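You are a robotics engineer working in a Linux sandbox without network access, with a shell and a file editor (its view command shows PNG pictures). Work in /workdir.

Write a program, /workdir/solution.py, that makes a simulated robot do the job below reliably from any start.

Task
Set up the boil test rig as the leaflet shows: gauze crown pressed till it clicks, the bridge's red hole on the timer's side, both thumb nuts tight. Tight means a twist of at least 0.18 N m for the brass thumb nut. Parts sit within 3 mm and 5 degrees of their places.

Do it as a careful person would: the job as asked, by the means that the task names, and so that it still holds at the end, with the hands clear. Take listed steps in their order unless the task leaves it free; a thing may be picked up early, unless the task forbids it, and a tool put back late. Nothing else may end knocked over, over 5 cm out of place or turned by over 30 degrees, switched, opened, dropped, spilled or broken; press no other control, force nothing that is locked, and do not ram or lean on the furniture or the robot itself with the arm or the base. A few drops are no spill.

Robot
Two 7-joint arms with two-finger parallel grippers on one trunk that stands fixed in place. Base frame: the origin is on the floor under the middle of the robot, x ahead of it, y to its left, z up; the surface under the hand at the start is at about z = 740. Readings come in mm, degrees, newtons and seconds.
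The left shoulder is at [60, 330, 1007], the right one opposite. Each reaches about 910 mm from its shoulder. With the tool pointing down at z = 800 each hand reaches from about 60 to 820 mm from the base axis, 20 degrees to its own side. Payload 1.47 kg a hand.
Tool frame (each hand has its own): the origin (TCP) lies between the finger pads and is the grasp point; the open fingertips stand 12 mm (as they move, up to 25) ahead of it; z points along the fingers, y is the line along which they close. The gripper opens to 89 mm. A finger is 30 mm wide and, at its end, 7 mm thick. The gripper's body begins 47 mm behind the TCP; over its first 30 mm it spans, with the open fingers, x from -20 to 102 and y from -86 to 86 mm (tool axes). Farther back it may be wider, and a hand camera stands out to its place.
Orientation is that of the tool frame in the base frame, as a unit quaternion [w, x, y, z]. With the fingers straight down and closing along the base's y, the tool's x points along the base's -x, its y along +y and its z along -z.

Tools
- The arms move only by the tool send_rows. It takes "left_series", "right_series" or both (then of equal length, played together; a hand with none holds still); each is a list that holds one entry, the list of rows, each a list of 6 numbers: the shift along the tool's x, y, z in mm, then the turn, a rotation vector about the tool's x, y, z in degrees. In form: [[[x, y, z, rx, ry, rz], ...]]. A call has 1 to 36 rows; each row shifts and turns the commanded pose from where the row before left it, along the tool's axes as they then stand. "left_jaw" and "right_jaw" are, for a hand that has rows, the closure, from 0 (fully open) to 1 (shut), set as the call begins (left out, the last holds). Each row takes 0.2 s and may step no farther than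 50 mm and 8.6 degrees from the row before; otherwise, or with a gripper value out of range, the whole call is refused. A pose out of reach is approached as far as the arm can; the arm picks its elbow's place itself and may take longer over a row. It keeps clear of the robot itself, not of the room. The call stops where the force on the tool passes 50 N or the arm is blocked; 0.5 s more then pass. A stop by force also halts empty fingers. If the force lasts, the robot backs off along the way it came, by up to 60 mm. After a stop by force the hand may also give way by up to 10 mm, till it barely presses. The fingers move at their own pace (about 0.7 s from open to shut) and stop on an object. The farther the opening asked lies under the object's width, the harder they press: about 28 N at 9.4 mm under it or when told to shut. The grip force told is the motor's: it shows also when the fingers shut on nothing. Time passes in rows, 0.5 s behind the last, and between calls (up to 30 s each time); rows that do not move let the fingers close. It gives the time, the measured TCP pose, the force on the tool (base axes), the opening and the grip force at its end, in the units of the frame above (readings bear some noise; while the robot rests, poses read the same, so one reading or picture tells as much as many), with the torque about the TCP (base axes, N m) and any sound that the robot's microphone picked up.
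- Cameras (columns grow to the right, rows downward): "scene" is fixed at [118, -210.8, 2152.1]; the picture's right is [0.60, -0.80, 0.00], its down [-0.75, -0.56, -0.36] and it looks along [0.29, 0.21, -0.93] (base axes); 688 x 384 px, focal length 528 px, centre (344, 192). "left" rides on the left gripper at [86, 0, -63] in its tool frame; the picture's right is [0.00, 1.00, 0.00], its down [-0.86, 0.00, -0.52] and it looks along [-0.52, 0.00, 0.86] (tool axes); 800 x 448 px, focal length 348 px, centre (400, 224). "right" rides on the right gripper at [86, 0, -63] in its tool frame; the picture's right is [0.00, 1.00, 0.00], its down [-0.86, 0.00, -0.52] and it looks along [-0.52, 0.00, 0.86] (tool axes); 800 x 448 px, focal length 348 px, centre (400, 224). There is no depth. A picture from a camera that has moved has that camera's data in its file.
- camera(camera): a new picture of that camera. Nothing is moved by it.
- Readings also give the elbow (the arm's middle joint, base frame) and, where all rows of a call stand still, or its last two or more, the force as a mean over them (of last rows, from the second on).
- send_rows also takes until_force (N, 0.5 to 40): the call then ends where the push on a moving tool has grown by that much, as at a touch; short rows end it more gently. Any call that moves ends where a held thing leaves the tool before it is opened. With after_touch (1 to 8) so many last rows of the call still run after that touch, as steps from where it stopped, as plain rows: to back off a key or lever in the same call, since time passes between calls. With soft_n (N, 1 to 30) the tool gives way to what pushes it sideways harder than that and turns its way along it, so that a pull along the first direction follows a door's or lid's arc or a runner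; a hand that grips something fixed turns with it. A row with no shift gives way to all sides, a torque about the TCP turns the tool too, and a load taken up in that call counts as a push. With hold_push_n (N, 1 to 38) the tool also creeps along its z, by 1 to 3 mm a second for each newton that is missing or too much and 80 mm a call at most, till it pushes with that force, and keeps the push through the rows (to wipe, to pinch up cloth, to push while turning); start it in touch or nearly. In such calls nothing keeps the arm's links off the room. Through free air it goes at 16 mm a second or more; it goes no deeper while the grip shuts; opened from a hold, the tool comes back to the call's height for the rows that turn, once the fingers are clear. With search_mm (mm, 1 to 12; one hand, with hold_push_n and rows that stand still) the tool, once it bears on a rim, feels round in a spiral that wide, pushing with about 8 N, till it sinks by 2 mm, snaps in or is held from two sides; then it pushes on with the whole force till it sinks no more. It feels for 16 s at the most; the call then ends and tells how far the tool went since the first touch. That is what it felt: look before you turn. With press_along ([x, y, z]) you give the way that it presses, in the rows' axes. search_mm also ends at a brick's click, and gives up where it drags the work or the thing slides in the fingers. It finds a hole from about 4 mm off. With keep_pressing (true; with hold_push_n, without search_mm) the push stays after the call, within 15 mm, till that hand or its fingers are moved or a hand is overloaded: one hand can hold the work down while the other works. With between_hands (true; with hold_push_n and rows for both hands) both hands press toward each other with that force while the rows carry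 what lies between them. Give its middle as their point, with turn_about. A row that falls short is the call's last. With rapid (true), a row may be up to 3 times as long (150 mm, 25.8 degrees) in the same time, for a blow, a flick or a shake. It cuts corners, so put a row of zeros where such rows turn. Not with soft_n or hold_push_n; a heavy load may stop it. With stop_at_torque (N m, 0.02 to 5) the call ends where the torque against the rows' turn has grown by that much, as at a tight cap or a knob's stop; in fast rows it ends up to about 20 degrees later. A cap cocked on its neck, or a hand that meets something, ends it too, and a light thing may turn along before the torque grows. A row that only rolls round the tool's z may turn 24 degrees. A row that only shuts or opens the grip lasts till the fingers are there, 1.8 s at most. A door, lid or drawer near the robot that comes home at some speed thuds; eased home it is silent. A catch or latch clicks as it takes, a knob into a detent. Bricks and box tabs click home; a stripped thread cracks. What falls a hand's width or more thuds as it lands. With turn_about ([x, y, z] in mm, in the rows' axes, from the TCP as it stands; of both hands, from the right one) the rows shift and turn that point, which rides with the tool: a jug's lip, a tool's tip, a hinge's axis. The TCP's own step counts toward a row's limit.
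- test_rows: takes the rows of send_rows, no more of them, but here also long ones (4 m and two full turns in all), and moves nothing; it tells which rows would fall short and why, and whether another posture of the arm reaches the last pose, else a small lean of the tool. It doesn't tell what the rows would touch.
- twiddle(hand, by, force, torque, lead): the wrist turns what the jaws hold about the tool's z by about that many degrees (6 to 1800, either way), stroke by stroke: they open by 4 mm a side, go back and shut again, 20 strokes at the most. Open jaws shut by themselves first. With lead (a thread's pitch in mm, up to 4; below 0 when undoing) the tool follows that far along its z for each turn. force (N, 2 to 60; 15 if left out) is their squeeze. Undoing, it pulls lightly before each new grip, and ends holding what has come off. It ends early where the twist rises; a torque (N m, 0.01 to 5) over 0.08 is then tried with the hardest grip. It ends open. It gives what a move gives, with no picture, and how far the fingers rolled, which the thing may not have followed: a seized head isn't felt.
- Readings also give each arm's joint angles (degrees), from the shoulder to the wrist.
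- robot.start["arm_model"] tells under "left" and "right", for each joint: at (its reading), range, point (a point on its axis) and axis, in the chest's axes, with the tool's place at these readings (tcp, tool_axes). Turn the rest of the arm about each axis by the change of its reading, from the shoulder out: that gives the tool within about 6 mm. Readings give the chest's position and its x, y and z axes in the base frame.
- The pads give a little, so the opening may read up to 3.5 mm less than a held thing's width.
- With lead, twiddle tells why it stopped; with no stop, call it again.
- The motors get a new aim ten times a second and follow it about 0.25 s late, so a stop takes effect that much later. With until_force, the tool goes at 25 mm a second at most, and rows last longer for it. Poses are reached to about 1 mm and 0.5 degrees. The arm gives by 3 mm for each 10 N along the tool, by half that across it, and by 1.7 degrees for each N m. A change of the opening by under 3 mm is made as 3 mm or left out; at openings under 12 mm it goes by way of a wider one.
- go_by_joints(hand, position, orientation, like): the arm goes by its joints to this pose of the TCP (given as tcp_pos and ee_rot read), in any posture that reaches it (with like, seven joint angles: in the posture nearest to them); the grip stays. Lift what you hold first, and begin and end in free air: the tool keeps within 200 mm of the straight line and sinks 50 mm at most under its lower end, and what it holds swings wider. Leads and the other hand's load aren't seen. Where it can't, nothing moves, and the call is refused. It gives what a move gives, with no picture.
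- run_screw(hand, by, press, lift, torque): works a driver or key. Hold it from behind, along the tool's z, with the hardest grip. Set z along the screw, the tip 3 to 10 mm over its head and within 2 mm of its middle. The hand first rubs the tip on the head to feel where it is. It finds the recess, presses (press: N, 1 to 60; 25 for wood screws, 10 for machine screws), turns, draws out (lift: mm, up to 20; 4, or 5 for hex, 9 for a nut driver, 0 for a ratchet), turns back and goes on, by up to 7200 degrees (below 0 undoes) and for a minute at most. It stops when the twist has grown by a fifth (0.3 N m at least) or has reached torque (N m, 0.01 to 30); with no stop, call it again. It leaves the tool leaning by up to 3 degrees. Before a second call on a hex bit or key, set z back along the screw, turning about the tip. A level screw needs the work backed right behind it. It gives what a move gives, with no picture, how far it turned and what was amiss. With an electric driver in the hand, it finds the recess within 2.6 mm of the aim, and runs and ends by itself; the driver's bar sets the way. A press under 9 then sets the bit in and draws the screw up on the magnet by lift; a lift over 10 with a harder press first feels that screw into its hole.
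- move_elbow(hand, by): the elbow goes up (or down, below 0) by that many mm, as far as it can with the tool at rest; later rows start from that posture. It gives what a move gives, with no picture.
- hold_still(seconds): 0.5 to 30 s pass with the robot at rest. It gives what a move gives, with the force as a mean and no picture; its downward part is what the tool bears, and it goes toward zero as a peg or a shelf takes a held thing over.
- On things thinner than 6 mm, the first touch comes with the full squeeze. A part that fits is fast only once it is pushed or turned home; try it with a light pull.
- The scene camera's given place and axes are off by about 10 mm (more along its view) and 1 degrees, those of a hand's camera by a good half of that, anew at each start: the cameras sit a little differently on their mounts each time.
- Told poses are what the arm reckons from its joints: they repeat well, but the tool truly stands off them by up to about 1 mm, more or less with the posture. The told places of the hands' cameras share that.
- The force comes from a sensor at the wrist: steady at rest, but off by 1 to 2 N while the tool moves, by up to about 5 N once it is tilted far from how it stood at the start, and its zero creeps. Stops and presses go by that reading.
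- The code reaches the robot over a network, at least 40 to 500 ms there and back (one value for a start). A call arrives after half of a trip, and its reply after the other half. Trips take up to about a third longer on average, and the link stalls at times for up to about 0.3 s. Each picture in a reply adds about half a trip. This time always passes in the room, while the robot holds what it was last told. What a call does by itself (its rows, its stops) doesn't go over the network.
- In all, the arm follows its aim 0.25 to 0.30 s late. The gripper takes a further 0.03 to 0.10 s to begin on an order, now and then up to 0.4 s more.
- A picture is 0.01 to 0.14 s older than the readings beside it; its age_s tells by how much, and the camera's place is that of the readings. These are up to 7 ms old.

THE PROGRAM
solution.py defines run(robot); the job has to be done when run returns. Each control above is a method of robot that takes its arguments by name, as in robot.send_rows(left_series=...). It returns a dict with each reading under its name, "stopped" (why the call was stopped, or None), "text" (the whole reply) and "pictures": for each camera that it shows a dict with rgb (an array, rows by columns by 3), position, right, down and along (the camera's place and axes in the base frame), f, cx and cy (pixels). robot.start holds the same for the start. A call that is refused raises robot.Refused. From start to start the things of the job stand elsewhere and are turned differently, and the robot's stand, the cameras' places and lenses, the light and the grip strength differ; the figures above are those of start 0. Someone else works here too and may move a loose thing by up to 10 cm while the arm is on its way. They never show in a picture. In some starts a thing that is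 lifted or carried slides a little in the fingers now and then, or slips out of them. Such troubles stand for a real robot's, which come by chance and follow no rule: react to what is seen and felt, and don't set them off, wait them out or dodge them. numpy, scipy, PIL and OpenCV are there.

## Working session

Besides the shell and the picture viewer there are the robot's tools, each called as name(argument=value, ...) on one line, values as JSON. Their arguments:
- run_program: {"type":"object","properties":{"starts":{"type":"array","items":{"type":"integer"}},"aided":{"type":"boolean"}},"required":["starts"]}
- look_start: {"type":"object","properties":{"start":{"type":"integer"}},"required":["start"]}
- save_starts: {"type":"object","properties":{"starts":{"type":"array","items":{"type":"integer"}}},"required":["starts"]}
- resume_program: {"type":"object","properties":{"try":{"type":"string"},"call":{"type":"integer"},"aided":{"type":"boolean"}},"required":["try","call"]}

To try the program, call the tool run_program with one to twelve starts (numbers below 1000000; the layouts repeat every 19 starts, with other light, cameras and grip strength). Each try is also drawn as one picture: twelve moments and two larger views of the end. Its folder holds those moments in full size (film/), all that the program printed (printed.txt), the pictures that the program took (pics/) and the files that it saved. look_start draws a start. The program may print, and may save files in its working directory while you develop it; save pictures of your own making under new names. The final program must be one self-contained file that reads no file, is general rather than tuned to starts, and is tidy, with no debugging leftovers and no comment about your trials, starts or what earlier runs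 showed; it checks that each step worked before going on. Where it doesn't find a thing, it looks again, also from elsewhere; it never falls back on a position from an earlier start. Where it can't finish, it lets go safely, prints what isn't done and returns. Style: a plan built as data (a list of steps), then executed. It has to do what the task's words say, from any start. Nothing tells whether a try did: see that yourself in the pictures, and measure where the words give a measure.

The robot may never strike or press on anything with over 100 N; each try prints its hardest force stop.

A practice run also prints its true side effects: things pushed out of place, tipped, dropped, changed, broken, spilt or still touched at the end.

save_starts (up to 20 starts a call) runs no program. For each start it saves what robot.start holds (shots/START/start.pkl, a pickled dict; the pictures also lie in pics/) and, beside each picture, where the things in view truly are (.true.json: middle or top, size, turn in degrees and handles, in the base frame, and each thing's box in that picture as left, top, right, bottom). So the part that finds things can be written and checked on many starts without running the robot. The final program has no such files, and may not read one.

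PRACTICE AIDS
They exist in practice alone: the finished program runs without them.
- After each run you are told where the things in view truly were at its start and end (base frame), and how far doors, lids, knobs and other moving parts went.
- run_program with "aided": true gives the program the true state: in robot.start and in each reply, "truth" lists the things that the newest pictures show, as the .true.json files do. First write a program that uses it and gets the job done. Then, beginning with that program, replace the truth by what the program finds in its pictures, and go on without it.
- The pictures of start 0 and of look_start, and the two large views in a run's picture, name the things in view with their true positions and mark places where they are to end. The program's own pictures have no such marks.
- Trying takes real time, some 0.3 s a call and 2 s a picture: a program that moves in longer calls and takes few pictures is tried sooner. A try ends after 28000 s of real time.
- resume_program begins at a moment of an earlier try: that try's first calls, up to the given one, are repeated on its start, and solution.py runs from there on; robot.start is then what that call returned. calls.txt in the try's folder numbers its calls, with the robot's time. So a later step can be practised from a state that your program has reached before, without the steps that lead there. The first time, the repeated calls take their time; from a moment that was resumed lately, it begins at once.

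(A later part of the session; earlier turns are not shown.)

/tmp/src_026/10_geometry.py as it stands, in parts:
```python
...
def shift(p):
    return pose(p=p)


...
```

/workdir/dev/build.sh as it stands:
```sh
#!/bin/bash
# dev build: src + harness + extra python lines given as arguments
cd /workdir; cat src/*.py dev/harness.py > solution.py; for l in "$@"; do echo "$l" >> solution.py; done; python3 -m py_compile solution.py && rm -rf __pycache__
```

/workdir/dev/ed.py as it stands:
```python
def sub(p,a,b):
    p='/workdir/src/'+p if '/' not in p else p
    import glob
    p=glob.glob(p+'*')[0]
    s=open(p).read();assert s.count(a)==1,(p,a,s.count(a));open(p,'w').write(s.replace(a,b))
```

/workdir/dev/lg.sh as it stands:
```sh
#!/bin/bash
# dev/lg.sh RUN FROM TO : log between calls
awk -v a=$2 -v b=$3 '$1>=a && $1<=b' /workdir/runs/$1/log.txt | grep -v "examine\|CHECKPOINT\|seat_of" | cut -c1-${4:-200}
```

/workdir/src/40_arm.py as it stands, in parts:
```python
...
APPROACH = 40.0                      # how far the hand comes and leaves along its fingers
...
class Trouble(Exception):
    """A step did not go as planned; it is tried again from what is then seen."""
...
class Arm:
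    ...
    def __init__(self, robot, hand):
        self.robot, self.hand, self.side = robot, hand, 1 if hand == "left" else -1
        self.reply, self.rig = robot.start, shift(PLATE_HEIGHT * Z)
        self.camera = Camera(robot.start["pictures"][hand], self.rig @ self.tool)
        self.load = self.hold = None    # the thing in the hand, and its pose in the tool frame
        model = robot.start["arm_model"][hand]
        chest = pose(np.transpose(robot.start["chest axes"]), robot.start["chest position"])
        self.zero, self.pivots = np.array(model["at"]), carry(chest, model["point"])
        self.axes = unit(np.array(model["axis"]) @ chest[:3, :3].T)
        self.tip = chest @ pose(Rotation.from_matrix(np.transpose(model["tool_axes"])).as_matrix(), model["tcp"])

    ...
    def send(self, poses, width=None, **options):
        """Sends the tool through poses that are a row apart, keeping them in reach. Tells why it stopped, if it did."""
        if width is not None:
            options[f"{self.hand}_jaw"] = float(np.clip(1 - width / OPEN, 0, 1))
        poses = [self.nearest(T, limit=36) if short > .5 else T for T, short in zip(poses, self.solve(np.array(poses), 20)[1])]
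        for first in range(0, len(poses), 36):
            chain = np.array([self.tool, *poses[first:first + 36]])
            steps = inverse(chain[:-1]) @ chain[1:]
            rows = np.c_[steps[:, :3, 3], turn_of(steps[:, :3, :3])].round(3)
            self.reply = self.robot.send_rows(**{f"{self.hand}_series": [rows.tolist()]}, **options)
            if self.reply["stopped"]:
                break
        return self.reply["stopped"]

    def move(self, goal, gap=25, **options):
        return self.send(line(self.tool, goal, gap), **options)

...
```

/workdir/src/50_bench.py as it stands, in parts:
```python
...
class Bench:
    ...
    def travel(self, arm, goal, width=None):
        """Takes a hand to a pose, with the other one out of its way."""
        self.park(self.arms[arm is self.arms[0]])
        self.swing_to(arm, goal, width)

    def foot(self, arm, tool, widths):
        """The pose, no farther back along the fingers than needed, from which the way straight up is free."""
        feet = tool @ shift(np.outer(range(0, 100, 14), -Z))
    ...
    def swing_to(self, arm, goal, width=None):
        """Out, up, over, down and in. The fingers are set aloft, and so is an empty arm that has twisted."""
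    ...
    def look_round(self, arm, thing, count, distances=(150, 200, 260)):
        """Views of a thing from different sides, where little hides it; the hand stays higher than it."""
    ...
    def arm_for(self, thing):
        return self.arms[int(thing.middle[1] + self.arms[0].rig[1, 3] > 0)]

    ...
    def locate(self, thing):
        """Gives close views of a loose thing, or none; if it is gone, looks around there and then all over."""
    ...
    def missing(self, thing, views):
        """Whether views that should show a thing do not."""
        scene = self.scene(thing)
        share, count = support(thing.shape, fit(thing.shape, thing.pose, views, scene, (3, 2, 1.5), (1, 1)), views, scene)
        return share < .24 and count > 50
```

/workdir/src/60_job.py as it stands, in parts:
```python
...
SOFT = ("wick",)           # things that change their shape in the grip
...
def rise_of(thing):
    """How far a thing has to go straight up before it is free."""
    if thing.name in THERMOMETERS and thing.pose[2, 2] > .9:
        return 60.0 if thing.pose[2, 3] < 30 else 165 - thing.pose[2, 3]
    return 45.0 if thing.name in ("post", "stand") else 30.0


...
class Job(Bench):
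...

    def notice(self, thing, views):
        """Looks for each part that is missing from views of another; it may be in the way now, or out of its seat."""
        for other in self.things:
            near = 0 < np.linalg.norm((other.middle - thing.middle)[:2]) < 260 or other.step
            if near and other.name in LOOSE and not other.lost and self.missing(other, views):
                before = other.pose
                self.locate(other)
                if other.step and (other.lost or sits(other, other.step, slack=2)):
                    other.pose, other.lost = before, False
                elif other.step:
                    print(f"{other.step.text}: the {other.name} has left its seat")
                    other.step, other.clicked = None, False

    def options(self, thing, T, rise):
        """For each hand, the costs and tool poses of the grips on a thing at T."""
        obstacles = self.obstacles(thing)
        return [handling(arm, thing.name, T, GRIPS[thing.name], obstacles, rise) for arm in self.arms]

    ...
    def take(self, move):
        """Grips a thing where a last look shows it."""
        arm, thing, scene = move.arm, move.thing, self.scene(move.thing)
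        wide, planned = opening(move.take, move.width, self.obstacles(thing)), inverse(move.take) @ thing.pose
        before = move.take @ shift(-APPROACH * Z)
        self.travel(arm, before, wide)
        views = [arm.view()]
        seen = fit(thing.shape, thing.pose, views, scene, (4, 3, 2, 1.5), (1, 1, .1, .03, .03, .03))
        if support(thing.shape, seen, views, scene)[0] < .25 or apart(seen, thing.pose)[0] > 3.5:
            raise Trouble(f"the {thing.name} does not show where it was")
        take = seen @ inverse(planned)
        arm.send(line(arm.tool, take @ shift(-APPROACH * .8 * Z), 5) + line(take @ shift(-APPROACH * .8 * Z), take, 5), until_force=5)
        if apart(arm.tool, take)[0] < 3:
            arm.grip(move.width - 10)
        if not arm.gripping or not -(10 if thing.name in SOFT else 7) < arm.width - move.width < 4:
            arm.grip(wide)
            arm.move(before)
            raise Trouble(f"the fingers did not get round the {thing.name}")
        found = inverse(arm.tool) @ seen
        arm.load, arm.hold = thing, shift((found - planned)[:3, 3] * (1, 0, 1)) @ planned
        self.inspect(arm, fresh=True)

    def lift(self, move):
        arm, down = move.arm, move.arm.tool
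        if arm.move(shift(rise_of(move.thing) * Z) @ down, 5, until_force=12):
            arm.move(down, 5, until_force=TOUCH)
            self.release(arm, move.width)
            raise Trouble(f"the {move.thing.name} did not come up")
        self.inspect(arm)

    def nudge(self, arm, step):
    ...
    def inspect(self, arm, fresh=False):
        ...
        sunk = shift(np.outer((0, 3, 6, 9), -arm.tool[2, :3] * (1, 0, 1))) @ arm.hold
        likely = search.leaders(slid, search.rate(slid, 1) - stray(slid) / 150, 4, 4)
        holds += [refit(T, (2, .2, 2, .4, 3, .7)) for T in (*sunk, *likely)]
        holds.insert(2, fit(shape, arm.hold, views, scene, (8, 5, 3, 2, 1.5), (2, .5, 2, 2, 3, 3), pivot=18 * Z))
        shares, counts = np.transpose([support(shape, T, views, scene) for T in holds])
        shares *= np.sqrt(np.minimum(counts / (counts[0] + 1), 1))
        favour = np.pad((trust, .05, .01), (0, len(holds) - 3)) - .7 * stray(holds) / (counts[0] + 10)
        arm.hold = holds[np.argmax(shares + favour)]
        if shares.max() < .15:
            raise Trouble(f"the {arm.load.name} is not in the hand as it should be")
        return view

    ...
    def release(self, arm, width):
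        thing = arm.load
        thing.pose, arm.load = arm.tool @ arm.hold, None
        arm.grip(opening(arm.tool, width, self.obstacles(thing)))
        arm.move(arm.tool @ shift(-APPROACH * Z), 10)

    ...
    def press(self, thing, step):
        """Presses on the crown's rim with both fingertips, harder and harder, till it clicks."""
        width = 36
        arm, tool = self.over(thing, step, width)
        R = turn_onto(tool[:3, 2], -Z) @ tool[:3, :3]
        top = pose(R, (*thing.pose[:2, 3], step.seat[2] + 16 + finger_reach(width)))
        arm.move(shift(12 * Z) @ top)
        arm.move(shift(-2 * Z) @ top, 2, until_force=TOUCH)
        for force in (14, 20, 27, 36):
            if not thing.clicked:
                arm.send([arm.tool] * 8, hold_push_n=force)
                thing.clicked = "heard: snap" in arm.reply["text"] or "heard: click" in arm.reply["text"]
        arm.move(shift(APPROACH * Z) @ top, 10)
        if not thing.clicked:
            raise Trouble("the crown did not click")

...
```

```bash
cd /workdir; grep -c MISSING runs/028_*/log.txt; grep -h -A8 "MISSING <cup" runs/028_start44/log.txt | cut -c1-200 | head -30; n=$(grep "CHECKPOINT 3" runs/028_start48/log.txt | awk '{print $1}'); dev/lg.sh 028_start48 $n $((n+55)) 200 | head -70
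```

```text
runs/028_start38/log.txt:0
runs/028_start40/log.txt:0
runs/028_start41/log.txt:1
runs/028_start43/log.txt:0
runs/028_start44/log.txt:1
runs/028_start48/log.txt:0
runs/028_start53/log.txt:0
runs/028_start54/log.txt:1
 260 MISSING <cup [-1.2 -0.5 15.3] t1> err[-1.2 0.8 1.1] t1/0
 262 . r go_by_joints p [-315.7 -589.4 287.9] F [0.2 -1.3 0. ] w 88.8 0.1
 263 . r p [-315.8 -589.4 287.9] F [0.1 -1. -0.1] w 88.8 0.1
 270 < examine ([6.5 11.5 -0.3 0. 0. -178.1] 0.33) 0.42/145 0.42 0.45 0.45 0.45 0.49 0.44
 270 < locate 3views <cup [6.5 11.5 6.3] t0>err[6.5 12.8 -7.9] t0/0
 270 PRINT burner cup on the pad: the cup has left its seat
 270 < check <lid [-0.2 -1.4 115.1] t1> off 1.5 0.5 err[-0.3 -0.1 0.8] t1/0
 270 PRINT Done: lid on the pot
 270 CHECKPOINT 1
 140 < check <wick [0.8 0.3 22.7] t0> off 0.9 0.3 err[-0.2 -0.3 0.8] t0/0 0.26/146 0.26 0.28 0.28 0.28 0.47 0.54
 140 PRINT Done: wick in the cup
 140 > do 'gauze crown cl' [358s/989s]
 146 < locate 3views <crown [-79.4 246.6 1.7] t0>err[0.8 0.1 -0.2] t0/0
 146 > take Move(left crown c2.1 w53 p-14 lean14/14 seat) [377s/1025s]
 148 support 0.60/157 [-79.6 247.1 -10.4]
 149 . l until_force=5 p [-81.5 243.4 18.5] F [0.4 -0.4 -0.1] w 65.9 0.0
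 150 . l left_jaw=0.52 p [-81.4 243.3 18.6] F [0.3 -0.3 -0.3] w 52.3 23.8
 151 < inspect [-2.3 -3.8 29. -149. -86. -18.3] err[0.4 1. -0.1] t0/0 0.54/156 0.55 0.54 0.38 0.33 0.16 0.55
 152 . l until_force=12 p [-80.9 242.7 49.1] F [0.2 -0.3 -0.4] w 52.3 24.3
 153 < inspect [-2.3 -3.8 29. -149. -86. -18.3] err[0.9 0.4 -0.6] t0/0 0.61/156 0.61 0.61 0.48 0.24 0.20 0.61
 153 > insert Move(left crown c2.1 w53 p-14 lean14/14 seat) 'gauze crown cl' [396s/1045s]
 155 < inspect [-2.3 -3.8 29. -149. -86. -18.3] err[0. 0. -0.5] t0/0 0.65/156 0.67 0.68 0.35 0.23 0.20 0.68
 156 . l until_force=3.0 p [-3.2 1.2 48.7] F [0.8 -0.1 -0.3] w 52.3 24.5 heard: snap stopped in row 11 TOUCH
 156 < lower 0.21 
 157 . l left_jaw=0.26 p [-3.2 1.1 48.6] F [0.8 -0.1 -0.5] w 65.5 0.2
 158 > press <crown [0.5 -1.1 31.8] t0> 'gauze crown cl' [410s/1066s]
 161 . r go_by_joints p [-5.5 -2.9 240.9] F [-0.3 0. -0.1] w 36.3 0.0
 164 . r until_force=3.0 p [0.8 -1.6 60.3] F [-0.5 -0.1 0.7] w 36.3 0.1 stopped in row 8 TOUCH
 165 . r hold_push_n=14 p [2.2 -0.1 58.7] F [-2.9 -0.2 13.1] w 36.7 2.0
 166 . r hold_push_n=20 p [2.2 0.3 58.2] F [-4.9 -1.2 20.3] w 37.4 3.9
 167 . r hold_push_n=27 p [2.5 0.1 57.8] F [-8.9 -2.3 26.9] w 38.2 6.8
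 168 . r hold_push_n=36 p [2.9 0.6 57.4] F [-14.3 -5. 36.5] w 39.4 9.8
 169 . r p [-0.6 -2.8 60. ] F [-0.1 -0.3 2.3] w 34.3 0.0 stopped in row 4 (right hand): the held thing left the tool; the commanded pose is now the measured one
 169 PRINT gauze crown clicked onto the cup: the crown did not click
 177 < locate 3views <crown [0.1 -1.4 31.6] t1>err[0. 0.1 -0.3] t1/0
 177 > press <crown [0.1 -1.4 31.6] t1> 'gauze crown cl' [461s/1124s]
 180 . r until_force=3.0 p [0.4 -1.4 60.3] F [-0.3 0.2 0.5] w 35.5 0.1 stopped in row 8 TOUCH
 181 . r hold_push_n=14 p [1.5 -0.8 59.5] F [-3.2 -0.8 14.4] w 36.3 2.3
 182 . r hold_push_n=20 p [2. -0.5 59.2] F [-4.3 -1.1 19.8] w 36.7 3.1
 183 . r hold_push_n=27 p [2.8 -0. 59. ] F [-7.8 -2.5 27.2] w 37.4 4.9
 184 . r hold_push_n=36 p [2.9 0.4 58.7] F [-11.9 -3.9 36.5] w 38.2 7.5
 185 . r p [-2.3 -2.7 67. ] F [-0.2 0. 0.1] w 35.1 0.1 stopped in row 5 (right hand): the held thing left the tool; the commanded pose is now the measured one
 185 PRINT gauze crown clicked onto the cup: the crown did not click
 193 < locate 3views <crown [-0.2 -1.2 31.5] t0>err[-0.2 0.3 -0.4] t0/0
 193 > press <crown [-0.2 -1.2 31.5] t0> 'gauze crown cl' [505s/1174s]
```

```bash
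cd /workdir; python3 - <<'E'
exec(open('/workdir/dev/ed.py').read())
s=open('/workdir/src/60_job.py').read()
i=s.index('    def notice(self');j=s.index('    def options(self')
open('/workdir/src/60_job.py','w').write(s[:i]+'''    def notice(self, thing, views):
        """Heeds each part that is missing from views of another: it may be in the way now, or have left its seat."""
        covered = [other.step.host for other in self.things if other.step]
        for other in self.things:
            if other.loose and not other.lost and 0 < np.linalg.norm((other.middle - thing.middle)[:2]) < 260:
                if self.missing(other, views):
                    self.locate(other)
            elif other.step and other.name not in covered and self.missing(other, views):
                if self.missing(other, self.look_round(self.arm_for(other), other, 3)):
                    other.step = None
                    raise Trouble(f"the {other.name} has left its seat")

'''+s[j:])
sub('40','''        self.load = self.hold = None    # the thing in the hand, and its pose in the tool frame
''','''        self.load = self.hold = None    # the thing in the hand, and its pose in the tool frame
        self.clicked = False            # whether a click was heard since the hand came to its work
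''')
sub('40','''            if self.reply["stopped"]:
                break
''','''            self.clicked |= "heard: snap" in self.reply["text"] or "heard: click" in self.reply["text"]
            if self.reply["stopped"]:
                break
''')
sub('50','''        self.swing_to(arm, goal, width)

''','''        self.swing_to(arm, goal, width)
        arm.clicked = False

''')
sub('60','''        """Presses on the crown's rim with both fingertips, harder and harder, till it clicks."""
''','''        """Presses on the crown's rim with both fingertips, harder and harder, till it clicks."""
''')
sub('60','''            if not thing.clicked:
                arm.send([arm.tool] * 8, hold_push_n=force)
                thing.clicked = "heard: snap" in arm.reply["text"] or "heard: click" in arm.reply["text"]
        arm.move(shift(APPROACH * Z) @ top, 10)
''','''            if not arm.clicked:
                arm.send([arm.tool] * 8, hold_push_n=force)
        thing.clicked = arm.clicked
        arm.move(shift(APPROACH * Z) @ top, 10)
''')
sub('60','''                self.release(arm, move.width)
            if step.finish:
''','''                self.release(arm, move.width)
                thing.clicked = arm.clicked and step.finish == "press"
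            if step.finish and not thing.clicked:
''')
E
grep -h "heard" runs/02[4568]_*/log.txt | sed 's/.*heard: \([a-z]*\).*/\1/' | sort | uniq -c;  grep "heard" runs/02[4568]_*/log.txt | cut -c1-150 | head -40
```

```text
     24 snap
runs/024_start0/log.txt: 162 . l hold_push_n=14 p [2. -1.4 59.5] F [-4. 2.6 14.2] w 37.2 2.9 heard: snap
runs/024_start4/log.txt: 168 . r hold_push_n=14 p [1.6 -0.4 59.5] F [-4.7 -2.4 14.1] w 37.2 3.4 heard: snap
runs/024_start7/log.txt: 176 . r hold_push_n=14 p [2.2 0.9 59.4] F [-5.9 -2.2 14.5] w 36.8 2.5 heard: snap
runs/024_start8/log.txt: 190 . r hold_push_n=14 p [2.1 0.3 59.4] F [-2.7 -1.6 13. ] w 36.3 2.2 heard: snap
runs/025_start1/log.txt: 168 . l hold_push_n=14 p [1.8 -1.3 59.8] F [-3.2 2.1 14.4] w 36.7 2.7 heard: snap
runs/025_start11/log.txt: 168 . l hold_push_n=14 p [1.6 -1.2 59.5] F [-3. 1.8 14.2] w 36.9 1.4 heard: snap
runs/025_start17/log.txt: 168 . l hold_push_n=14 p [2. -1. 59.9] F [-5.2 3.4 14.6] w 34.4 3.6 heard: snap
runs/025_start7/log.txt: 181 . r hold_push_n=14 p [2. 1.3 59.3] F [-3.5 -2.2 13.9] w 36.4 2.3 heard: snap
runs/026_start22/log.txt: 167 . r hold_push_n=14 p [2.2 0.8 59.7] F [-2.1 -1.3 14.1] w 36.3 1.7 heard: snap
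runs/026_start28/log.txt: 196 . r hold_push_n=14 p [1.3 1. 59.5] F [-2.6 -1. 14.5] w 36.5 2.4 heard: snap
runs/026_start31/log.txt: 164 . r hold_push_n=14 p [2.2 2.3 59.5] F [-3.7 -1.6 13.7] w 37.2 2.7 heard: snap
runs/026_start32/log.txt: 265 . l hold_push_n=14 p [2.4 -0.3 59.5] F [-4.5 1.5 14.3] w 37.2 2.3 heard: snap
runs/026_start33/log.txt: 177 . r hold_push_n=14 p [2.6 0.5 59.5] F [-3.9 -2. 13.6] w 36.3 1.6 heard: snap
runs/026_start34/log.txt: 177 . r hold_push_n=14 p [1.4 0.5 59.5] F [-4.3 -2.7 13.6] w 36.7 1.1 heard: snap
runs/026_start35/log.txt: 173 . r hold_push_n=14 p [1.8 1.5 59.5] F [-3.8 -1.5 14.3] w 37.1 3.0 heard: snap
runs/026_start37/log.txt: 166 . l hold_push_n=14 p [1.6 -1.9 59.7] F [-3.8 3.4 14.9] w 36.9 1.9 heard: snap
runs/028_start38/log.txt: 215 . l hold_push_n=14 p [2. -0.9 59.7] F [-5. 1.8 14.2] w 36.8 2.3 heard: snap
runs/028_start40/log.txt: 167 . l hold_push_n=14 p [2.1 -0.6 59.6] F [-3.8 2. 14.2] w 36.8 1.8 heard: snap
runs/028_start41/log.txt: 199 . r hold_push_n=14 p [2. 1.7 59.8] F [-3. -2.9 13.9] w 37.0 3.7 heard: snap
runs/028_start43/log.txt: 174 . r hold_push_n=14 p [2.2 0.5 59.4] F [-2.3 -0.9 13.9] w 36.4 1.6 heard: snap
runs/028_start44/log.txt: 186 . l hold_push_n=14 p [1.1 -1.6 59.7] F [-4.8 2.4 14.3] w 36.4 1.7 heard: snap
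runs/028_start48/log.txt: 156 . l until_force=3.0 p [-3.2 1.2 48.7] F [0.8 -0.1 -0.3] w 52.3 24.5 heard: snap stopped in row 11 TOUCH
runs/028_start53/log.txt: 185 . r hold_push_n=14 p [1.8 2.9 59.7] F [-3.5 -2.2 13.8] w 37.1 2.5 heard: snap
runs/028_start54/log.txt: 171 . r hold_push_n=14 p [1.8 0.8 59.7] F [-3.1 -2.4 13.9] w 36.8 2.2 heard: snap
```

```bash
cd /workdir; n=$(grep "CHECKPOINT 1$" runs/028_start38/log.txt | awk '{print $1}'); m=$(grep "CHECKPOINT 2$" runs/028_start38/log.txt | awk '{print $1}'); dev/lg.sh 028_start38 $((n+1)) $m 170 | head -90
```

```text
 106 < locate 3views <cup [-245.5 284.2 -8.4] t19>err[0.2 1.5 -0.7] t19/19
 106 > take Move(left cup c4.5 w52 p32 lean13/32 seat) [268s/882s]
 108 support 0.44/178 [-243.1 284.5 -14.6]
 109 . l until_force=5 p [-253. 284.9 14.5] F [0. -0.2 0.5] w 65.5 0.0
 110 . l left_jaw=0.52 p [-252.8 284.9 14.8] F [-0.1 0. 0.9] w 52.4 23.9
 111 < inspect [-0.6 0.9 29.7 -169.3 24.7 50.1] err[1.4 1.5 1.1] t20/20 0.22/135 0.22 0.52 0.14 0.18 0.20 0.38
 112 . l until_force=12 p [-251.7 284.9 44.6] F [-0.2 0.3 0.3] w 52.4 24.1
 113 < inspect [-0.6 0.9 29.7 -169.3 24.7 50.1] err[1.5 1.5 0.9] t20/20 0.56/134 0.58 0.58 0.20 0.20 0.23 0.58
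 113 > insert Move(left cup c4.5 w52 p32 lean13/32 seat) 'burner cup on ' [285s/898s]
 115 < inspect [-0.6 0.9 29.7 -169.3 24.7 50.1] err[-0.5 2. 0.7] t3/3 0.52/134 0.54 0.54 0.21 0.25 0.22 0.54
 116 . l until_force=3.0 p [-0.9 -0.6 40.6] F [-0.1 0. 1.3] w 52.4 22.7 stopped in row 9 TOUCH
 116 < lower 2.86 
 118 < inspect [-0.6 0.9 29.7 -169.3 24.7 50.1] err[-0.7 2.1 0.1] t0/3 0.36/134 0.40 0.41 0.25 0.25 0.29 0.36
 119 . l until_force=3.0 p [-0.8 -1.1 40.5] F [-0.2 -0.2 1. ] w 52.4 23.8 stopped in row 8 TOUCH
 119 < lower 2.76 
 121 < inspect [-1.3 1.2 29.3 -170.3 24.9 48.2] err[-0.1 2.3 0.7] t1/3 0.31/134 0.40 0.41 0.25 0.26 0.30 0.37
 122 . l until_force=3.0 p [-1.2 -4. 41.8] F [-0.2 -0.5 0.9] w 52.4 23.5 stopped in row 8 TOUCH
 122 < lower 4.50 
 124 < inspect [-1.3 1.2 29.3 -170.3 24.9 48.2] err[-0.1 3. 0.8] t1/2 0.40/135 0.41 0.45 0.23 0.26 0.28 0.37
 125 . l until_force=3.0 p [0.2 0.1 40.8] F [-0.4 -0.3 1.4] w 52.4 23.2 stopped in row 8 TOUCH
 125 < lower 3.50 
 127 < inspect [-1.3 1.2 29.3 -170.3 24.9 48.2] err[-0.1 2.9 0.3] t0/2 0.41/135 0.43 0.46 0.24 0.25 0.26 0.36
 128 . l until_force=3.0 p [1.3 -1.5 41.9] F [-0.3 -0.2 1.4] w 52.4 23.6 stopped in row 7 TOUCH
 128 < lower 4.60 
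 130 < inspect [-0.1 0.9 30.1 -171.3 25.2 45.8] err[0.1 1.3 -0.4] t2/2 0.40/135 0.43 0.43 0.26 0.23 0.28 0.39
 131 . l until_force=3.0 p [-1.8 -0.2 40.8] F [-0.5 -0.4 1.3] w 52.4 23.4 stopped in row 8 TOUCH
 131 < lower 2.68 
 133 < inspect [-0.1 0.9 30.1 -171.3 25.2 45.8] err[-0.6 0.7 0.2] t0/0 0.49/138 0.50 0.50 0.25 0.23 0.29 0.50
 134 . l until_force=3.0 p [-1.1 -4.8 42.1] F [0. -0.5 0.9] w 52.4 23.6 stopped in row 8 TOUCH
 134 < lower 3.98 
 136 < inspect [-0.6 1.3 29.5 -172. 25.6 45. ] err[-1.3 1.7 0.3] t1/2 0.33/138 0.44 0.45 0.23 0.26 0.27 0.41
 137 . l until_force=3.0 p [0.2 2.4 41.1] F [-0.1 -0.3 0.6] w 52.4 23.5 stopped in row 8 TOUCH
 137 < lower 3.53 
 138 PRINT burner cup on the pad: the cup does not go into its seat
 138 > lay left [-158.7 212.2 19.4 125.8 93.8 -28.9] 52.40 [330s/968s]
 140 . l until_force=3.0 p [-158.4 213.2 19.5] F [-0.2 -0.3 0.6] w 52.0 23.6 stopped in row 14 TOUCH
 140 < lower 6.10 
 141 . l left_jaw=0.26 p [-158.3 213.3 19.6] F [-0.2 -0.3 0.9] w 65.1 0.0
 148 < locate 3views <cup [-156.9 213.2 -3.7] t0>err[0.1 1.2 0.1] t0/0
 148 > take Move(left cup c1.4 w52 p-0 lean0/0 seat) [350s/1003s]
 150 support 0.50/251 [-157.3 213.1 -10.3]
 151 . l until_force=5 p [-156.8 213.4 17.8] F [-0.2 -0.5 0.5] w 66.0 0.1
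 152 . l left_jaw=0.52 p [-156.9 213.3 17.8] F [-0.1 -0.5 0.8] w 52.4 25.6
 153 < inspect [0.3 -0.1 28.1 -166.2 -68.9 -0.2] err[-0.3 1.4 0.1] t0/0 0.44/250 0.43 0.35 0.27 0.25 0.23 0.43
 154 . l until_force=12 p [-157.6 213.4 47.4] F [-0.3 -0.2 0.3] w 52.4 25.6
 155 < inspect [0.3 -0.1 28.1 -166.2 -68.9 -0.2] err[-1. 1.5 -0.3] t0/0 0.45/250 0.42 0.40 0.26 0.23 0.23 0.42
 155 > insert Move(left cup c1.4 w52 p-0 lean0/0 seat) 'burner cup on ' [370s/1018s]
 157 < inspect [0.4 -0.1 27.7 166. 68.8 -1.7] err[-0.1 0.9 -0.3] t1/0 0.40/250 0.46 0.48 0.23 0.24 0.23 0.48
 158 . l until_force=3.0 p [0.5 -0.5 35.7] F [-0.1 -0.1 1.1] w 52.4 26.2 stopped in row 8 TOUCH
 158 < lower 0.02 
 159 . l left_jaw=0.26 p [0.5 -0.6 35.6] F [-0.2 -0.3 0.6] w 65.1 0.1
 164 < check <cup [0.6 -0.3 14.5] t0> off 0.7 0.2 err[-0.9 0.4 0.3] t0/0 0.37/288 0.34 0.38 0.35 0.35 0.52 0.53
 164 PRINT Done: burner cup on the pad
 164 > do 'wick in the cu' [390s/1047s]
```

```bash
cd /workdir; n=$(grep "did not come up" runs/028_start43/log.txt | awk '{print $1}'); dev/lg.sh 028_start43 $((n-12)) $((n+25)) 170 | head -40; echo; n=$(grep "not in the hand" runs/028_start41/log.txt | awk '{print $1}'); dev/lg.sh 028_start41 $((n-14)) $((n+22)) 170 | head -40; python3 dev/moves.py 028_start{38,40,41,43,53,54} | grep -v "nut calls" | head -30
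```

```text
 517 < locate 3views <red [56.2 -340.6 92.3] t0>err[-1.2 -0.6 0. ] t0/1
 517 > take Move(right red c0.1 w34 p0 lean0/0 seat) [1723s/2806s]
 519 support 0.66/114 [56.3 -340.6 -10. ]
 520 . r until_force=5 p [56.2 -340.9 119.3] F [1. 0.7 -0.3] w 46.8 0.1
 521 . r right_jaw=0.73 p [55.8 -340.9 119. ] F [0.1 0.9 -0.1] w 33.6 23.9
 522 < inspect [-0.3 0.5 128.8 177.1 -23.3 -1.1] err[-0.1 -0.3 0.2] t1/1 0.65/129 0.65 0.77 0.32 0.17 0.19 0.31
 523 . r until_force=12 p [55.8 -341.1 144.1] F [0.7 0.9 -0.3] w 24.0 0.0 stopped in row 6 (right hand): the held thing left the tool; the commanded pose is now the measu
 524 . r until_force=3.0 p [55.9 -341.3 131. ] F [0.6 1. 0.1] w 24.0 0.2 stopped in row 5 TOUCH
 525 . r right_jaw=0.47 p [55.7 -341.4 130.9] F [0.8 0.9 -0.3] w 46.8 0.1
 526 PRINT red thermometer in the red hole: the red did not come up
 533 < locate 3views <red [56.8 -339. 92.3] t0>err[-0.6 -0.1 0. ] t0/1
 533 > take Move(right red c0.1 w34 p0 lean0/0 seat) [1762s/2846s]
 535 support 0.65/114 [56.7 -338.8 -10. ]
 536 . r until_force=5 p [56.7 -338.6 119.8] F [0.6 0.8 -0.1] w 47.2 0.0
 537 . r right_jaw=0.73 p [56.5 -338.5 119.8] F [0.3 0.7 0.1] w 33.6 22.9
 538 < inspect [-0.2 -0.2 129.8 -177.9 23.4 0.5] err[-0.4 -0.3 0. ] t1/1 0.75/128 0.76 0.77 0.39 0.25 0.24 0.29
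 539 . r until_force=12 p [56.8 -338.7 180.1] F [0.5 1. -0.6] w 33.6 22.9
 540 < inspect [-0.2 -0.3 129.5 -177.7 23.4 1.7] err[0.8 -0.8 0.6] t1/1 0.74/140 0.80 0.80 0.42 0.31 0.33 0.80
 540 > insert Move(right red c0.1 w34 p0 lean0/0 seat) 'red thermomete' [1780s/2863s]
 542 < inspect [-0.2 -0.3 129.5 -177.7 23.4 1.7] err[0.7 0.9 -0.1] t1/1 0.82/140 0.83 0.82 0.41 0.32 0.32 0.82
 543 . r until_force=3.0 p [1.2 -45. 192.2] F [0.5 1. -0.2] w 33.6 23.3
 544 . r until_force=3.0 p [1.1 -46.5 181.8] F [0.8 0.9 0.3] w 33.6 23.3 stopped in row 5 TOUCH
 544 < lower 0.24 
 545 . r right_jaw=0.47 p [1. -46.5 181.8] F [0.5 0.9 0. ] w 47.6 0.1
 551 < check <red [0.9 -46.6 154.3] t0> off 0.7 0.3 err[-0.5 -0.5 0.1] t0/0 0.39/302 0.39 0.39 0.59 0.58 0.59
 551 PRINT Done: red thermometer in the red hole
 551 > do 'timer in its f' [1817s/2905s]

 521 . r go_by_joints p [61.9 -381.2 239.9] F [1. -0.5 0.2] w 88.4 0.1
 525 < locate 3views <blue [41.3 -374.2 7.6] t90>err[0. 0. 0.2] t90/90
 525 > take Move(right blue c11.4 w12 p-72 lean20/0 STAGE) [1655s/2769s]
 528 support 0.59/67 [-38.8 -357. 7.8]
 529 . r until_force=5 p [44.7 -385.3 37.5] F [0.7 -1. 0.3] w 22.1 0.0
 530 . r right_jaw=0.98 p [44.7 -385.4 37.6] F [1. -0.8 0.4] w 11.9 23.7
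 531 < inspect [-31.9 0. 88. 69.3 69.3 69.3] err[-0.2 1.5 1.2] t90/90 0.00/0 0.00 0.00 0.00 0.00 0.00 0.00
 531 PRINT blue thermometer in the blue hole: the blue is not in the hand as it should be
 531 > lay right [24.1 -254.1 38.5 166.3 68.9 0. ] 11.90 [1687s/2790s]
 531 foot r [44.7 -385.4 37.6] lean 20 back 28
 533 . r until_force=3.0 p [23.7 -253.8 39.6] F [1.5 -1.1 0.7] w 11.9 23.6 stopped in row 13 TOUCH
 533 < lower 7.11 
 534 . r right_jaw=0.72 p [23.8 -253.9 39.7] F [1. -0.3 0.6] w 25.1 0.1
 543 < locate 3views <blue [19.7 -249.4 6.9] t89>err[-0.1 1.6 -1. ] t89/90
 543 > take Move(right blue c9.5 w34 p-90 lean3/0 STAGE) [1718s/2848s]
 545 support 0.54/151 [-38. -191.5 5.9]
 546 . r until_force=5 p [24.6 -253.8 25. ] F [1.3 -0.6 0.6] w 47.2 0.0
 547 . r right_jaw=0.73 p [24.7 -253.6 25.2] F [1.2 -0.9 0.7] w 33.7 22.6
 548 < inspect [-18.4 0.1 88.4 -125.7 0.6 -128.3] err[-0.5 0.8 -0.5] t90/90 0.57/142 0.74 0.74 0.35 0.24 0.23 0.47
 549 . r until_force=12 p [24.7 -253.7 55.7] F [1.2 -1.1 0.1] w 33.7 23.0
 550 < inspect [-18.4 0.1 88.4 -125.7 0.6 -128.3] err[-0.5 0.7 -0. ] t90/90 0.78/142 0.81 0.81 0.39 0.23 0.23 0.34
 550 > lay right [-160. 43.7 25. 127.3 -127.3 -0. ] 34.00 [1750s/2869s]
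 552 . r until_force=3.0 p [-160.2 44.1 25.5] F [1.6 -1. 0.7] w 33.7 22.3 stopped in row 14 TOUCH
 552 < lower 6.48 
 553 . r right_jaw=0.47 p [-160.3 44.1 25.4] F [1.3 -1. 0.5] w 47.2 0.1
028_start38
   blue calls 21-27 [ -54. -366.    7.] -> [ -51. -366.    7.] yaw +0 tilt 90>90
028_start40
   blue calls 25-31 [   4. -301.    7.] -> [   4. -304.    7.] yaw +0 tilt 90>90
028_start41
   blue calls 25-31 [   6. -371.    7.] -> [   7. -368.    7.] yaw +0 tilt 90>90
028_start43
028_start53
028_start54
   red calls 190-192 [-209. -279.   -6.] -> [-207. -276.   -7.] yaw +0 tilt 88>88
```

```bash
cd /workdir; n=$(grep "CHECKPOINT 2$" runs/028_start41/log.txt | awk '{print $1}'); dev/lg.sh 028_start41 $((n+1)) $((n+45)) 170 | head -40
```

```text
 124 < locate 3views <wick [-10.6 367.1 1. ] t0>err[-1.4 1.1 -0.5] t0/0
 124 > take Move(left wick c2.0 w43 p-4 lean4/4 seat) [320s/959s]
 127 . l go_by_joints p [-10.4 371.2 240.4] F [-0.9 0.6 -0.3] w 56.1 0.0
 129 support 0.80/105 [-10.6 367.1 -10. ]
 130 . l until_force=5 p [-10.2 368.8 26. ] F [-0.5 0.6 -0.6] w 56.1 0.1
 131 . l left_jaw=0.63 p [-9.9 368.9 27.1] F [-1.6 0.3 1.8] w 32.7 14.3
 132 . l left_jaw=0.37 p [-10. 368.9 26.2] F [-0.9 0.4 -0.4] w 56.1 0.0
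 133 PRINT wick in the cup: the fingers did not get round the wick
 139 < locate 3views <wick [-10. 367.5 1. ] t0>err[-1.8 1.4 -0.5] t0/0
 139 > take Move(left wick c2.0 w43 p-4 lean4/4 seat) [353s/1000s]
 141 support 0.71/103 [-10.1 367.4 -10. ]
 142 . l until_force=5 p [-10.1 366.7 25.9] F [-1.3 0.5 -0.1] w 56.1 0.2
 143 . l left_jaw=0.63 p [-10.1 366.3 26.8] F [-1.3 0.5 1.4] w 32.3 6.7
 144 . l left_jaw=0.37 p [-9.9 366.6 25.7] F [-1.4 0.6 -0.3] w 55.4 0.1
 145 PRINT wick in the cup: the fingers did not get round the wick
 147 . l left_jaw=0.0 p [-9.3 363.7 239.8] F [-1. 0.4 -0.4] w 88.8 0.1
 148 . l go_by_joints p [-9.8 363.6 240.1] F [-1.4 0.6 -0.3] w 88.8 0.1
 154 < locate 3views <wick [-9.6 366.8 1. ] t0>err[-1.4 0.8 -0.5] t0/0
 154 > take Move(left wick c2.0 w43 p-4 lean4/4 seat) [386s/1048s]
 157 support 0.72/103 [-10. 367.1 -10. ]
 158 . l until_force=5 p [-9.1 365.5 25.9] F [-0.9 0.6 0. ] w 55.4 0.0
 159 . l left_jaw=0.63 p [-8.8 365.5 26.7] F [-1. 0.5 1.9] w 34.3 4.2
 160 < inspect [-0. -1.6 36.7 -125.2 -125.2 -4.4] err[-1.8 1.2 -0.5] t0/0
 161 . l until_force=12 p [-9.5 365.9 56.8] F [-0.8 0.7 -0.4] w 34.0 3.5
 162 < inspect [-0. -1.6 36.7 -125.2 -125.2 -4.4] err[-1.4 1.6 -0.4] t0/0
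 162 > insert Move(left wick c2.0 w43 p-4 lean4/4 seat) 'wick in the cu' [407s/1062s]
```

```bash
cd /workdir; grep -h "REFUSED\|SWING FAILED" runs/02[5678]_*/log.txt | cut -c1-200 | head; python3 - <<'E'
exec(open('/workdir/dev/ed.py').read())
sub('60','''-(10 if thing.name in SOFT else 7)''','''-(13 if thing.name in SOFT else 7)''')
sub('60','''        if shares.max() < .15:
''','''        if shares.max() < .15 and counts[0] > 25:
''')
sub('60','''        if arm.move(shift(rise_of(move.thing) * Z) @ down, 5, until_force=12):
''','''        if arm.move(shift(rise_of(move.thing) * Z) @ down, 5, until_force=12) and arm.gripping:
''')
E
dev/build.sh; sed -n '/    def inspect/,/def aim/p' src/60_job.py
```

```text
    def inspect(self, arm, fresh=False):
        """Measures how the load sits in the hand, just after it is gripped or when it may have slid."""
        view, shape = arm.view(), arm.load.shape
        views, scene = [view.within(arm.tool)], [(s, inverse(arm.tool) @ T) for s, T in self.scene(arm.load)]
        search, slid = Search(arm.load.name, views), SLIDES @ arm.hold

        def refit(T, slack):
            return fit(shape, T, views, scene, (4, 3, 2, 1.5), slack, pivot=18 * Z)

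        def stray(poses):
            change = np.array(poses) - arm.hold
            return np.linalg.norm(change[:, :3, :3] @ shape.hull[:24].T + change[:, :3, 3:], axis=1).mean(1)

        if not arm.gripping:
            raise Trouble(f"the {arm.load.name} slipped out of the fingers")
        if arm.load.name in SOFT:
            return view
        holds, trust = [refit(arm.hold, (.7, .2, .2, .4, .5, .7)) if fresh else arm.hold], .1
        if arm.load.name in SLENDER:
            holds, trust = [refit(arm.hold, (.1, .3, 3, .4, .03, .7))], .3
        sunk = shift(np.outer((0, 3, 6, 9), -arm.tool[2, :3] * (1, 0, 1))) @ arm.hold
        likely = search.leaders(slid, search.rate(slid, 1) - stray(slid) / 150, 4, 4)
        holds += [refit(T, (2, .2, 2, .4, 3, .7)) for T in (*sunk, *likely)]
        holds.insert(2, fit(shape, arm.hold, views, scene, (8, 5, 3, 2, 1.5), (2, .5, 2, 2, 3, 3), pivot=18 * Z))
        shares, counts = np.transpose([support(shape, T, views, scene) for T in holds])
        shares *= np.sqrt(np.minimum(counts / (counts[0] + 1), 1))
        favour = np.pad((trust, .05, .01), (0, len(holds) - 3)) - .7 * stray(holds) / (counts[0] + 10)
        arm.hold = holds[np.argmax(shares + favour)]
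        if shares.max() < .15 and counts[0] > 25:
            raise Trouble(f"the {arm.load.name} is not in the hand as it should be")
        return view

    def aim(self, arm, seat):
```

run_program(starts=[39,42,45,46,47,49,63,67,51,52,55,56], aided=true)

```text
start 39: the simulator could not run this start; take another

start 42: the program ran to its end; ended at 2305 s after 663 calls; force stops 0; side effects: none; picture: runs/029_start42/film.png
truly, at the start (base frame, mm): cream heat pad middle [465.0, 63.0, 758.0], turned 150.0 degrees; blue burner cup middle [419.0, 184.0, 756.0], turned 164.0 degrees; black felt wick middle [480.0, 301.0, 756.0], turned -167.0 degrees; tall mesh pot stand middle [639.0, 302.0, 779.0], turned -38.0 degrees; tapered test pot middle [449.0, -276.0, 781.0], turned -155.0 degrees; vented test pot lid middle [450.0, -422.0, 764.0], turned -67.0 degrees; half windscreen middle [709.0, 143.0, 794.0], turned 154.0 degrees; half windscreen middle [679.0, -336.0, 794.0], turned 65.0 degrees; square post middle [580.0, -355.0, 831.0], turned -90.0 degrees; square post middle [580.0, -425.0, 831.0], turned -90.0 degrees; thermometer bridge middle [535.0, -100.0, 757.0], turned -90.0 degrees; blue dial thermometer middle [656.0, -440.0, 799.0], turned -90.0 degrees; red dial thermometer middle [722.0, -440.0, 810.0], turned -90.0 degrees; yellow timer middle [550.0, -490.0, 756.0], turned -180.0 degrees; gauze crown middle [583.0, 155.0, 760.0], turned 67.0 degrees; brass thumb nut middle [470.0, -55.0, 759.0], turned -90.0 degrees
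truly, at the end (base frame, mm): tall mesh pot stand middle [665.0, -100.0, 794.0], turned -90.0 degrees; tapered test pot middle [673.0, -100.0, 847.0], turned -91.0 degrees; vented test pot lid middle [665.0, -100.0, 882.0], turned 97.0 degrees; half windscreen middle [634.0, -100.0, 804.0], turned 90.0 degrees; half windscreen middle [697.0, -100.0, 804.0], turned -90.0 degrees; square post middle [665.0, -194.0, 841.0], turned -91.0 degrees; square post middle [665.0, -5.0, 841.0], turned 179.0 degrees; thermometer bridge middle [666.0, -100.0, 907.0], turned -90.0 degrees; blue dial thermometer middle [665.0, -100.0, 883.0], turned -150.0 degrees; red dial thermometer middle [666.0, -147.0, 872.0], turned -17.0 degrees; yellow timer middle [612.0, -190.0, 771.0], turned -90.0 degrees; gauze crown middle [665.0, -101.0, 790.0], turned 159.0 degrees; brass thumb nut middle [665.0, -6.0, 919.0], turned -142.0 degrees; brass thumb nut middle [665.0, -194.0, 919.0], turned -59.0 degrees
near windscreen in the groove: stopped in row 5 (left hand): the held thing left the tool; the commanded pose is now the measured one
left thumb nut tight: the nut slipped out of the fingers
timer in its frame: stopped in row 10 (left hand): the held thing left the tool; the commanded pose is now the measured one
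calls 663 sim 2305 real 3809 cpu 642

start 45: the simulator could not run this start; take another

start 46: the simulator could not run this start; take another

start 47: the simulator could not run this start; take another

start 49: the simulator could not run this start; take another

start 63: the simulator could not run this start; take another

start 67: the program ran to its end; ended at 2522 s after 702 calls; force stops 0; side effects: none; picture: runs/029_start67/film.png
truly, at the start (base frame, mm): cream heat pad middle [525.0, 150.0, 758.0], turned 92.0 degrees; blue burner cup middle [533.0, 223.0, 760.0], turned -90.0 degrees; black felt wick middle [472.0, 297.0, 758.0], turned -123.0 degrees; tall mesh pot stand middle [629.0, 321.0, 784.0], turned -8.0 degrees; tapered test pot middle [498.0, -193.0, 781.0], turned 150.0 degrees; vented test pot lid middle [543.0, -403.0, 764.0], turned -78.0 degrees; half windscreen middle [752.0, 206.0, 794.0], turned 50.0 degrees; half windscreen middle [823.0, -207.0, 790.0], turned 177.0 degrees; square post middle [630.0, -305.0, 831.0], turned -90.0 degrees; square post middle [630.0, -375.0, 831.0], turned -90.0 degrees; thermometer bridge middle [585.0, -50.0, 757.0], turned -90.0 degrees; blue dial thermometer middle [686.0, -331.0, 769.0], turned -149.0 degrees; red dial thermometer middle [772.0, -390.0, 810.0], turned -90.0 degrees; yellow timer middle [662.0, -245.0, 761.0], turned 141.0 degrees; gauze crown middle [635.0, 197.0, 760.0], turned -73.0 degrees; brass thumb nut middle [509.0, 53.0, 759.0], turned -4.0 degrees
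truly, at the end (base frame, mm): cream heat pad middle [716.0, -50.0, 768.0], turned 19.0 degrees; tall mesh pot stand middle [716.0, -50.0, 794.0], turned 90.0 degrees; tapered test pot middle [723.0, -51.0, 847.0], turned -90.0 degrees; vented test pot lid middle [715.0, -51.0, 882.0], turned 52.0 degrees; half windscreen middle [683.0, -49.0, 804.0], turned 90.0 degrees; half windscreen middle [748.0, -50.0, 804.0], turned -90.0 degrees; square post middle [715.0, 46.0, 841.0], turned 179.0 degrees; square post middle [715.0, -144.0, 841.0], turned 179.0 degrees; thermometer bridge middle [715.0, -49.0, 907.0], turned -89.0 degrees; blue dial thermometer middle [715.0, -50.0, 883.0], turned 54.0 degrees; red dial thermometer middle [715.0, -95.0, 872.0], turned -70.0 degrees; yellow timer middle [662.0, -139.0, 771.0], turned -90.0 degrees; gauze crown middle [715.0, -50.0, 790.0], turned 163.0 degrees; brass thumb nut middle [715.0, 46.0, 919.0], turned 160.0 degrees; brass thumb nut middle [715.0, -144.0, 919.0], turned -159.0 degrees
wick in the cup: the wick did not come up
gauze crown clicked onto the cup: the crown does not show where it was
far windscreen in the groove: the screen does not show in its seat
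far windscreen in the groove: the screen does not go into its seat
calls 702 sim 2522 real 4007 cpu 615

start 51: the simulator could not run this start; take another

start 52: the simulator could not run this start; take another

start 55: the simulator could not run this start; take another

start 56: the simulator could not run this start; take another
```

```bash
cd /workdir; ls runs | grep 029; for r in runs/029_*; do echo $r $(ls $r | tr '\n' ' ' | cut -c1-100); tail -1 $r/log.txt 2>/dev/null | cut -c1-120; done; free -m; df -h /workdir | tail -1; dmesg 2>/dev/null | tail -5; cat /sys/fs/cgroup/memory.events /sys/fs/cgroup/memory.max /sys/fs/cgroup/memory.peak 2>/dev/null
```

```text
029_start39
029_start42
029_start45
029_start46
029_start47
029_start49
029_start51
029_start52
029_start55
029_start56
029_start63
029_start67
runs/029_start39 log.txt pics printed.txt solution.py
  62 < calibrate 5views [614.3 99.5 761.2 0. 0. 0.1] [-0.4 4.5 0.4 -0.3 -0.1 0.3] 0.56/1346 0.56 0.56 0.56 0.56 0.56 0.6
runs/029_start42 calls.txt ck0.pkl ck1.pkl ck10.pkl ck11.pkl ck12.pkl ck13.pkl ck14.pkl ck15.pkl ck16.pkl ck2.pkl ck3
 662 PRINT Done: timer in its frame
runs/029_start45 log.txt pics printed.txt solution.py
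  39 > calibrate left [85s/102s]
runs/029_start46 log.txt pics printed.txt solution.py
  66 < calibrate 5views [565.3 -0.4 761.9 0. 0. -0.2] [6.5 0.9 -11.5 -0.4 0.1 -0.3] 0.49/1441 0.48 0.47 0.47 0.47 0.28 0
runs/029_start47 log.txt pics printed.txt solution.py
  64 < calibrate 5views [565.1 -99.6 762.2 0. 0. -0.1] [2.9 -3. 6.9 -0.2 -0. 0.5] 0.54/1187 0.54 0.55 0.65 0.65 0.41 0.7
runs/029_start49 log.txt pics printed.txt solution.py
  62 < calibrate 5views [664.8 50.1 761.9 0. 0. -0. ] [-3.9 -1.1 -8.6 -0. 0.4 0.2] 0.51/1172 0.52 0.50 0.50 0.50 0.42 0.
runs/029_start51 log.txt pics printed.txt solution.py
  66 < calibrate 5views [615. 49.6 761.9 0. 0. -0. ] [2.1 7.4 -7. -0.3 -0.1 -0.1] 0.46/1422 0.46 0.44 0.45 0.45 0.23 0.5
runs/029_start52 log.txt pics printed.txt solution.py
  66 < calibrate 5views [565. -50.3 762.2 0. 0. -0. ] [-2.3 -5.4 -1.7 -0.7 0. -0.4] 0.45/1424 0.46 0.46 0.46 0.46 0.45 0
runs/029_start55 log.txt pics printed.txt solution.py
  66 < calibrate 5views [614.2 0.7 762.1 0. 0. -0. ] [0.4 -4.1 2.9 0.1 0.1 -0.8] 0.63/1394 0.63 0.63 0.63 0.63 0.47 0.67
runs/029_start56 log.txt pics printed.txt solution.py
  52 . l go_by_joints p [-0.5 0.3 239.9] F [0.1 -0.2 0.4] w 88.9 0.1
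runs/029_start63 log.txt pics printed.txt solution.py
  66 < calibrate 5views [614.8 49.9 762.1 0. 0. 0.3] [5.4 0.9 -8.8 -0.4 -0.2 -0.2] 0.55/1378 0.58 0.55 0.55 0.55 0.46 0.
runs/029_start67 calls.txt ck0.pkl ck1.pkl ck10.pkl ck11.pkl ck12.pkl ck13.pkl ck14.pkl ck15.pkl ck16.pkl ck2.pkl ck3
 701 PRINT Done: timer in its frame
               total        used        free      shared  buff/cache   available
Mem:            3984         344        3653          13         222        3640
Swap:              0           0           0
/dev/vda        252G  6.9G   75G   9% /
```

```bash
cd /workdir; for r in runs/029_*; do echo $r $(ls $r/pics | grep -c png) $(ls $r/pics | tail -1) $(stat -c %y $r/solution.py | cut -c12-19) $(stat -c %y $r/log.txt | cut -c12-19) $(stat -c %y $r/pics/$(ls $r/pics | tail -1) | cut -c12-19) $(stat -c %y $r/printed.txt | cut -c12-19) "$(head -c 200 $r/printed.txt | head -1 | cut -c1-60)"; done; grep -h "survey\|> do 'heat" runs/029_start42/log.txt runs/028_start40/log.txt | cut -c1-100; ls -l --time-style=full-iso runs/029_start42/pics | awk '{print $7,$9}' | grep png | sed -n '28,42p' | cut -c1-8,19-; uptime
```

```text
runs/029_start39 31 092_left.png 18:17:40 18:20:45 00:00:00 18:17:40 
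runs/029_start42 228 724_left.png 18:18:51 19:22:13 00:00:00 19:22:22 near windscreen in the groove: stopped in row 5 (left hand):
runs/029_start45 22 064_left.png 18:18:53 18:20:36 00:00:00 18:18:53 
runs/029_start46 31 097_left.png 18:15:50 18:19:30 00:00:00 18:15:50 
runs/029_start47 31 093_left.png 18:17:40 18:20:41 00:00:00 18:17:40 
runs/029_start49 31 091_left.png 18:17:35 18:20:42 00:00:00 18:17:36 
runs/029_start51 31 097_left.png 18:15:34 18:19:22 00:00:00 18:15:34 
runs/029_start52 31 100_left.png 18:15:56 18:19:58 00:00:00 18:15:56 
runs/029_start55 31 097_left.png 18:17:23 18:20:26 00:00:00 18:17:23 
runs/029_start56 24 072_left.png 18:18:43 18:21:10 00:00:00 18:18:43 
runs/029_start63 31 097_left.png 18:15:57 18:19:44 00:00:00 18:15:57 
runs/029_start67 240 764_right.png 18:18:46 19:25:30 00:00:00 19:25:35 wick in the cup: the wick did not come up
   2 > survey [4s/4s]
  72 < survey True 0.83/536 0.83 0.65 0.59 0.64 0.64 0.65
  72 > do 'heat pad in th' [155s/1159s]
   2 > survey [8s/5s]
  76 < survey True 0.77/499 0.76 0.77 0.69 0.77 0.77 0.76
  76 > do 'heat pad in th' [188s/757s]
00:00:00 085_left.png
00:00:00 087_left.png
00:00:00 090_left.png
00:00:00 092_left.png
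00:00:00 095_left.png
00:00:00 097_left.png
00:00:00 099_left.png
00:00:00 103_right.png
00:00:00 106_right.png
00:00:00 109_right.png
00:00:00 111_right.png
00:00:00 117_right.png
00:00:00 119_right.png
00:00:00 123_left.png
00:00:00 125_left.png
 19:28:15 up 13:11,  0 users,  load average: 0.19, 0.28, 0.97
```

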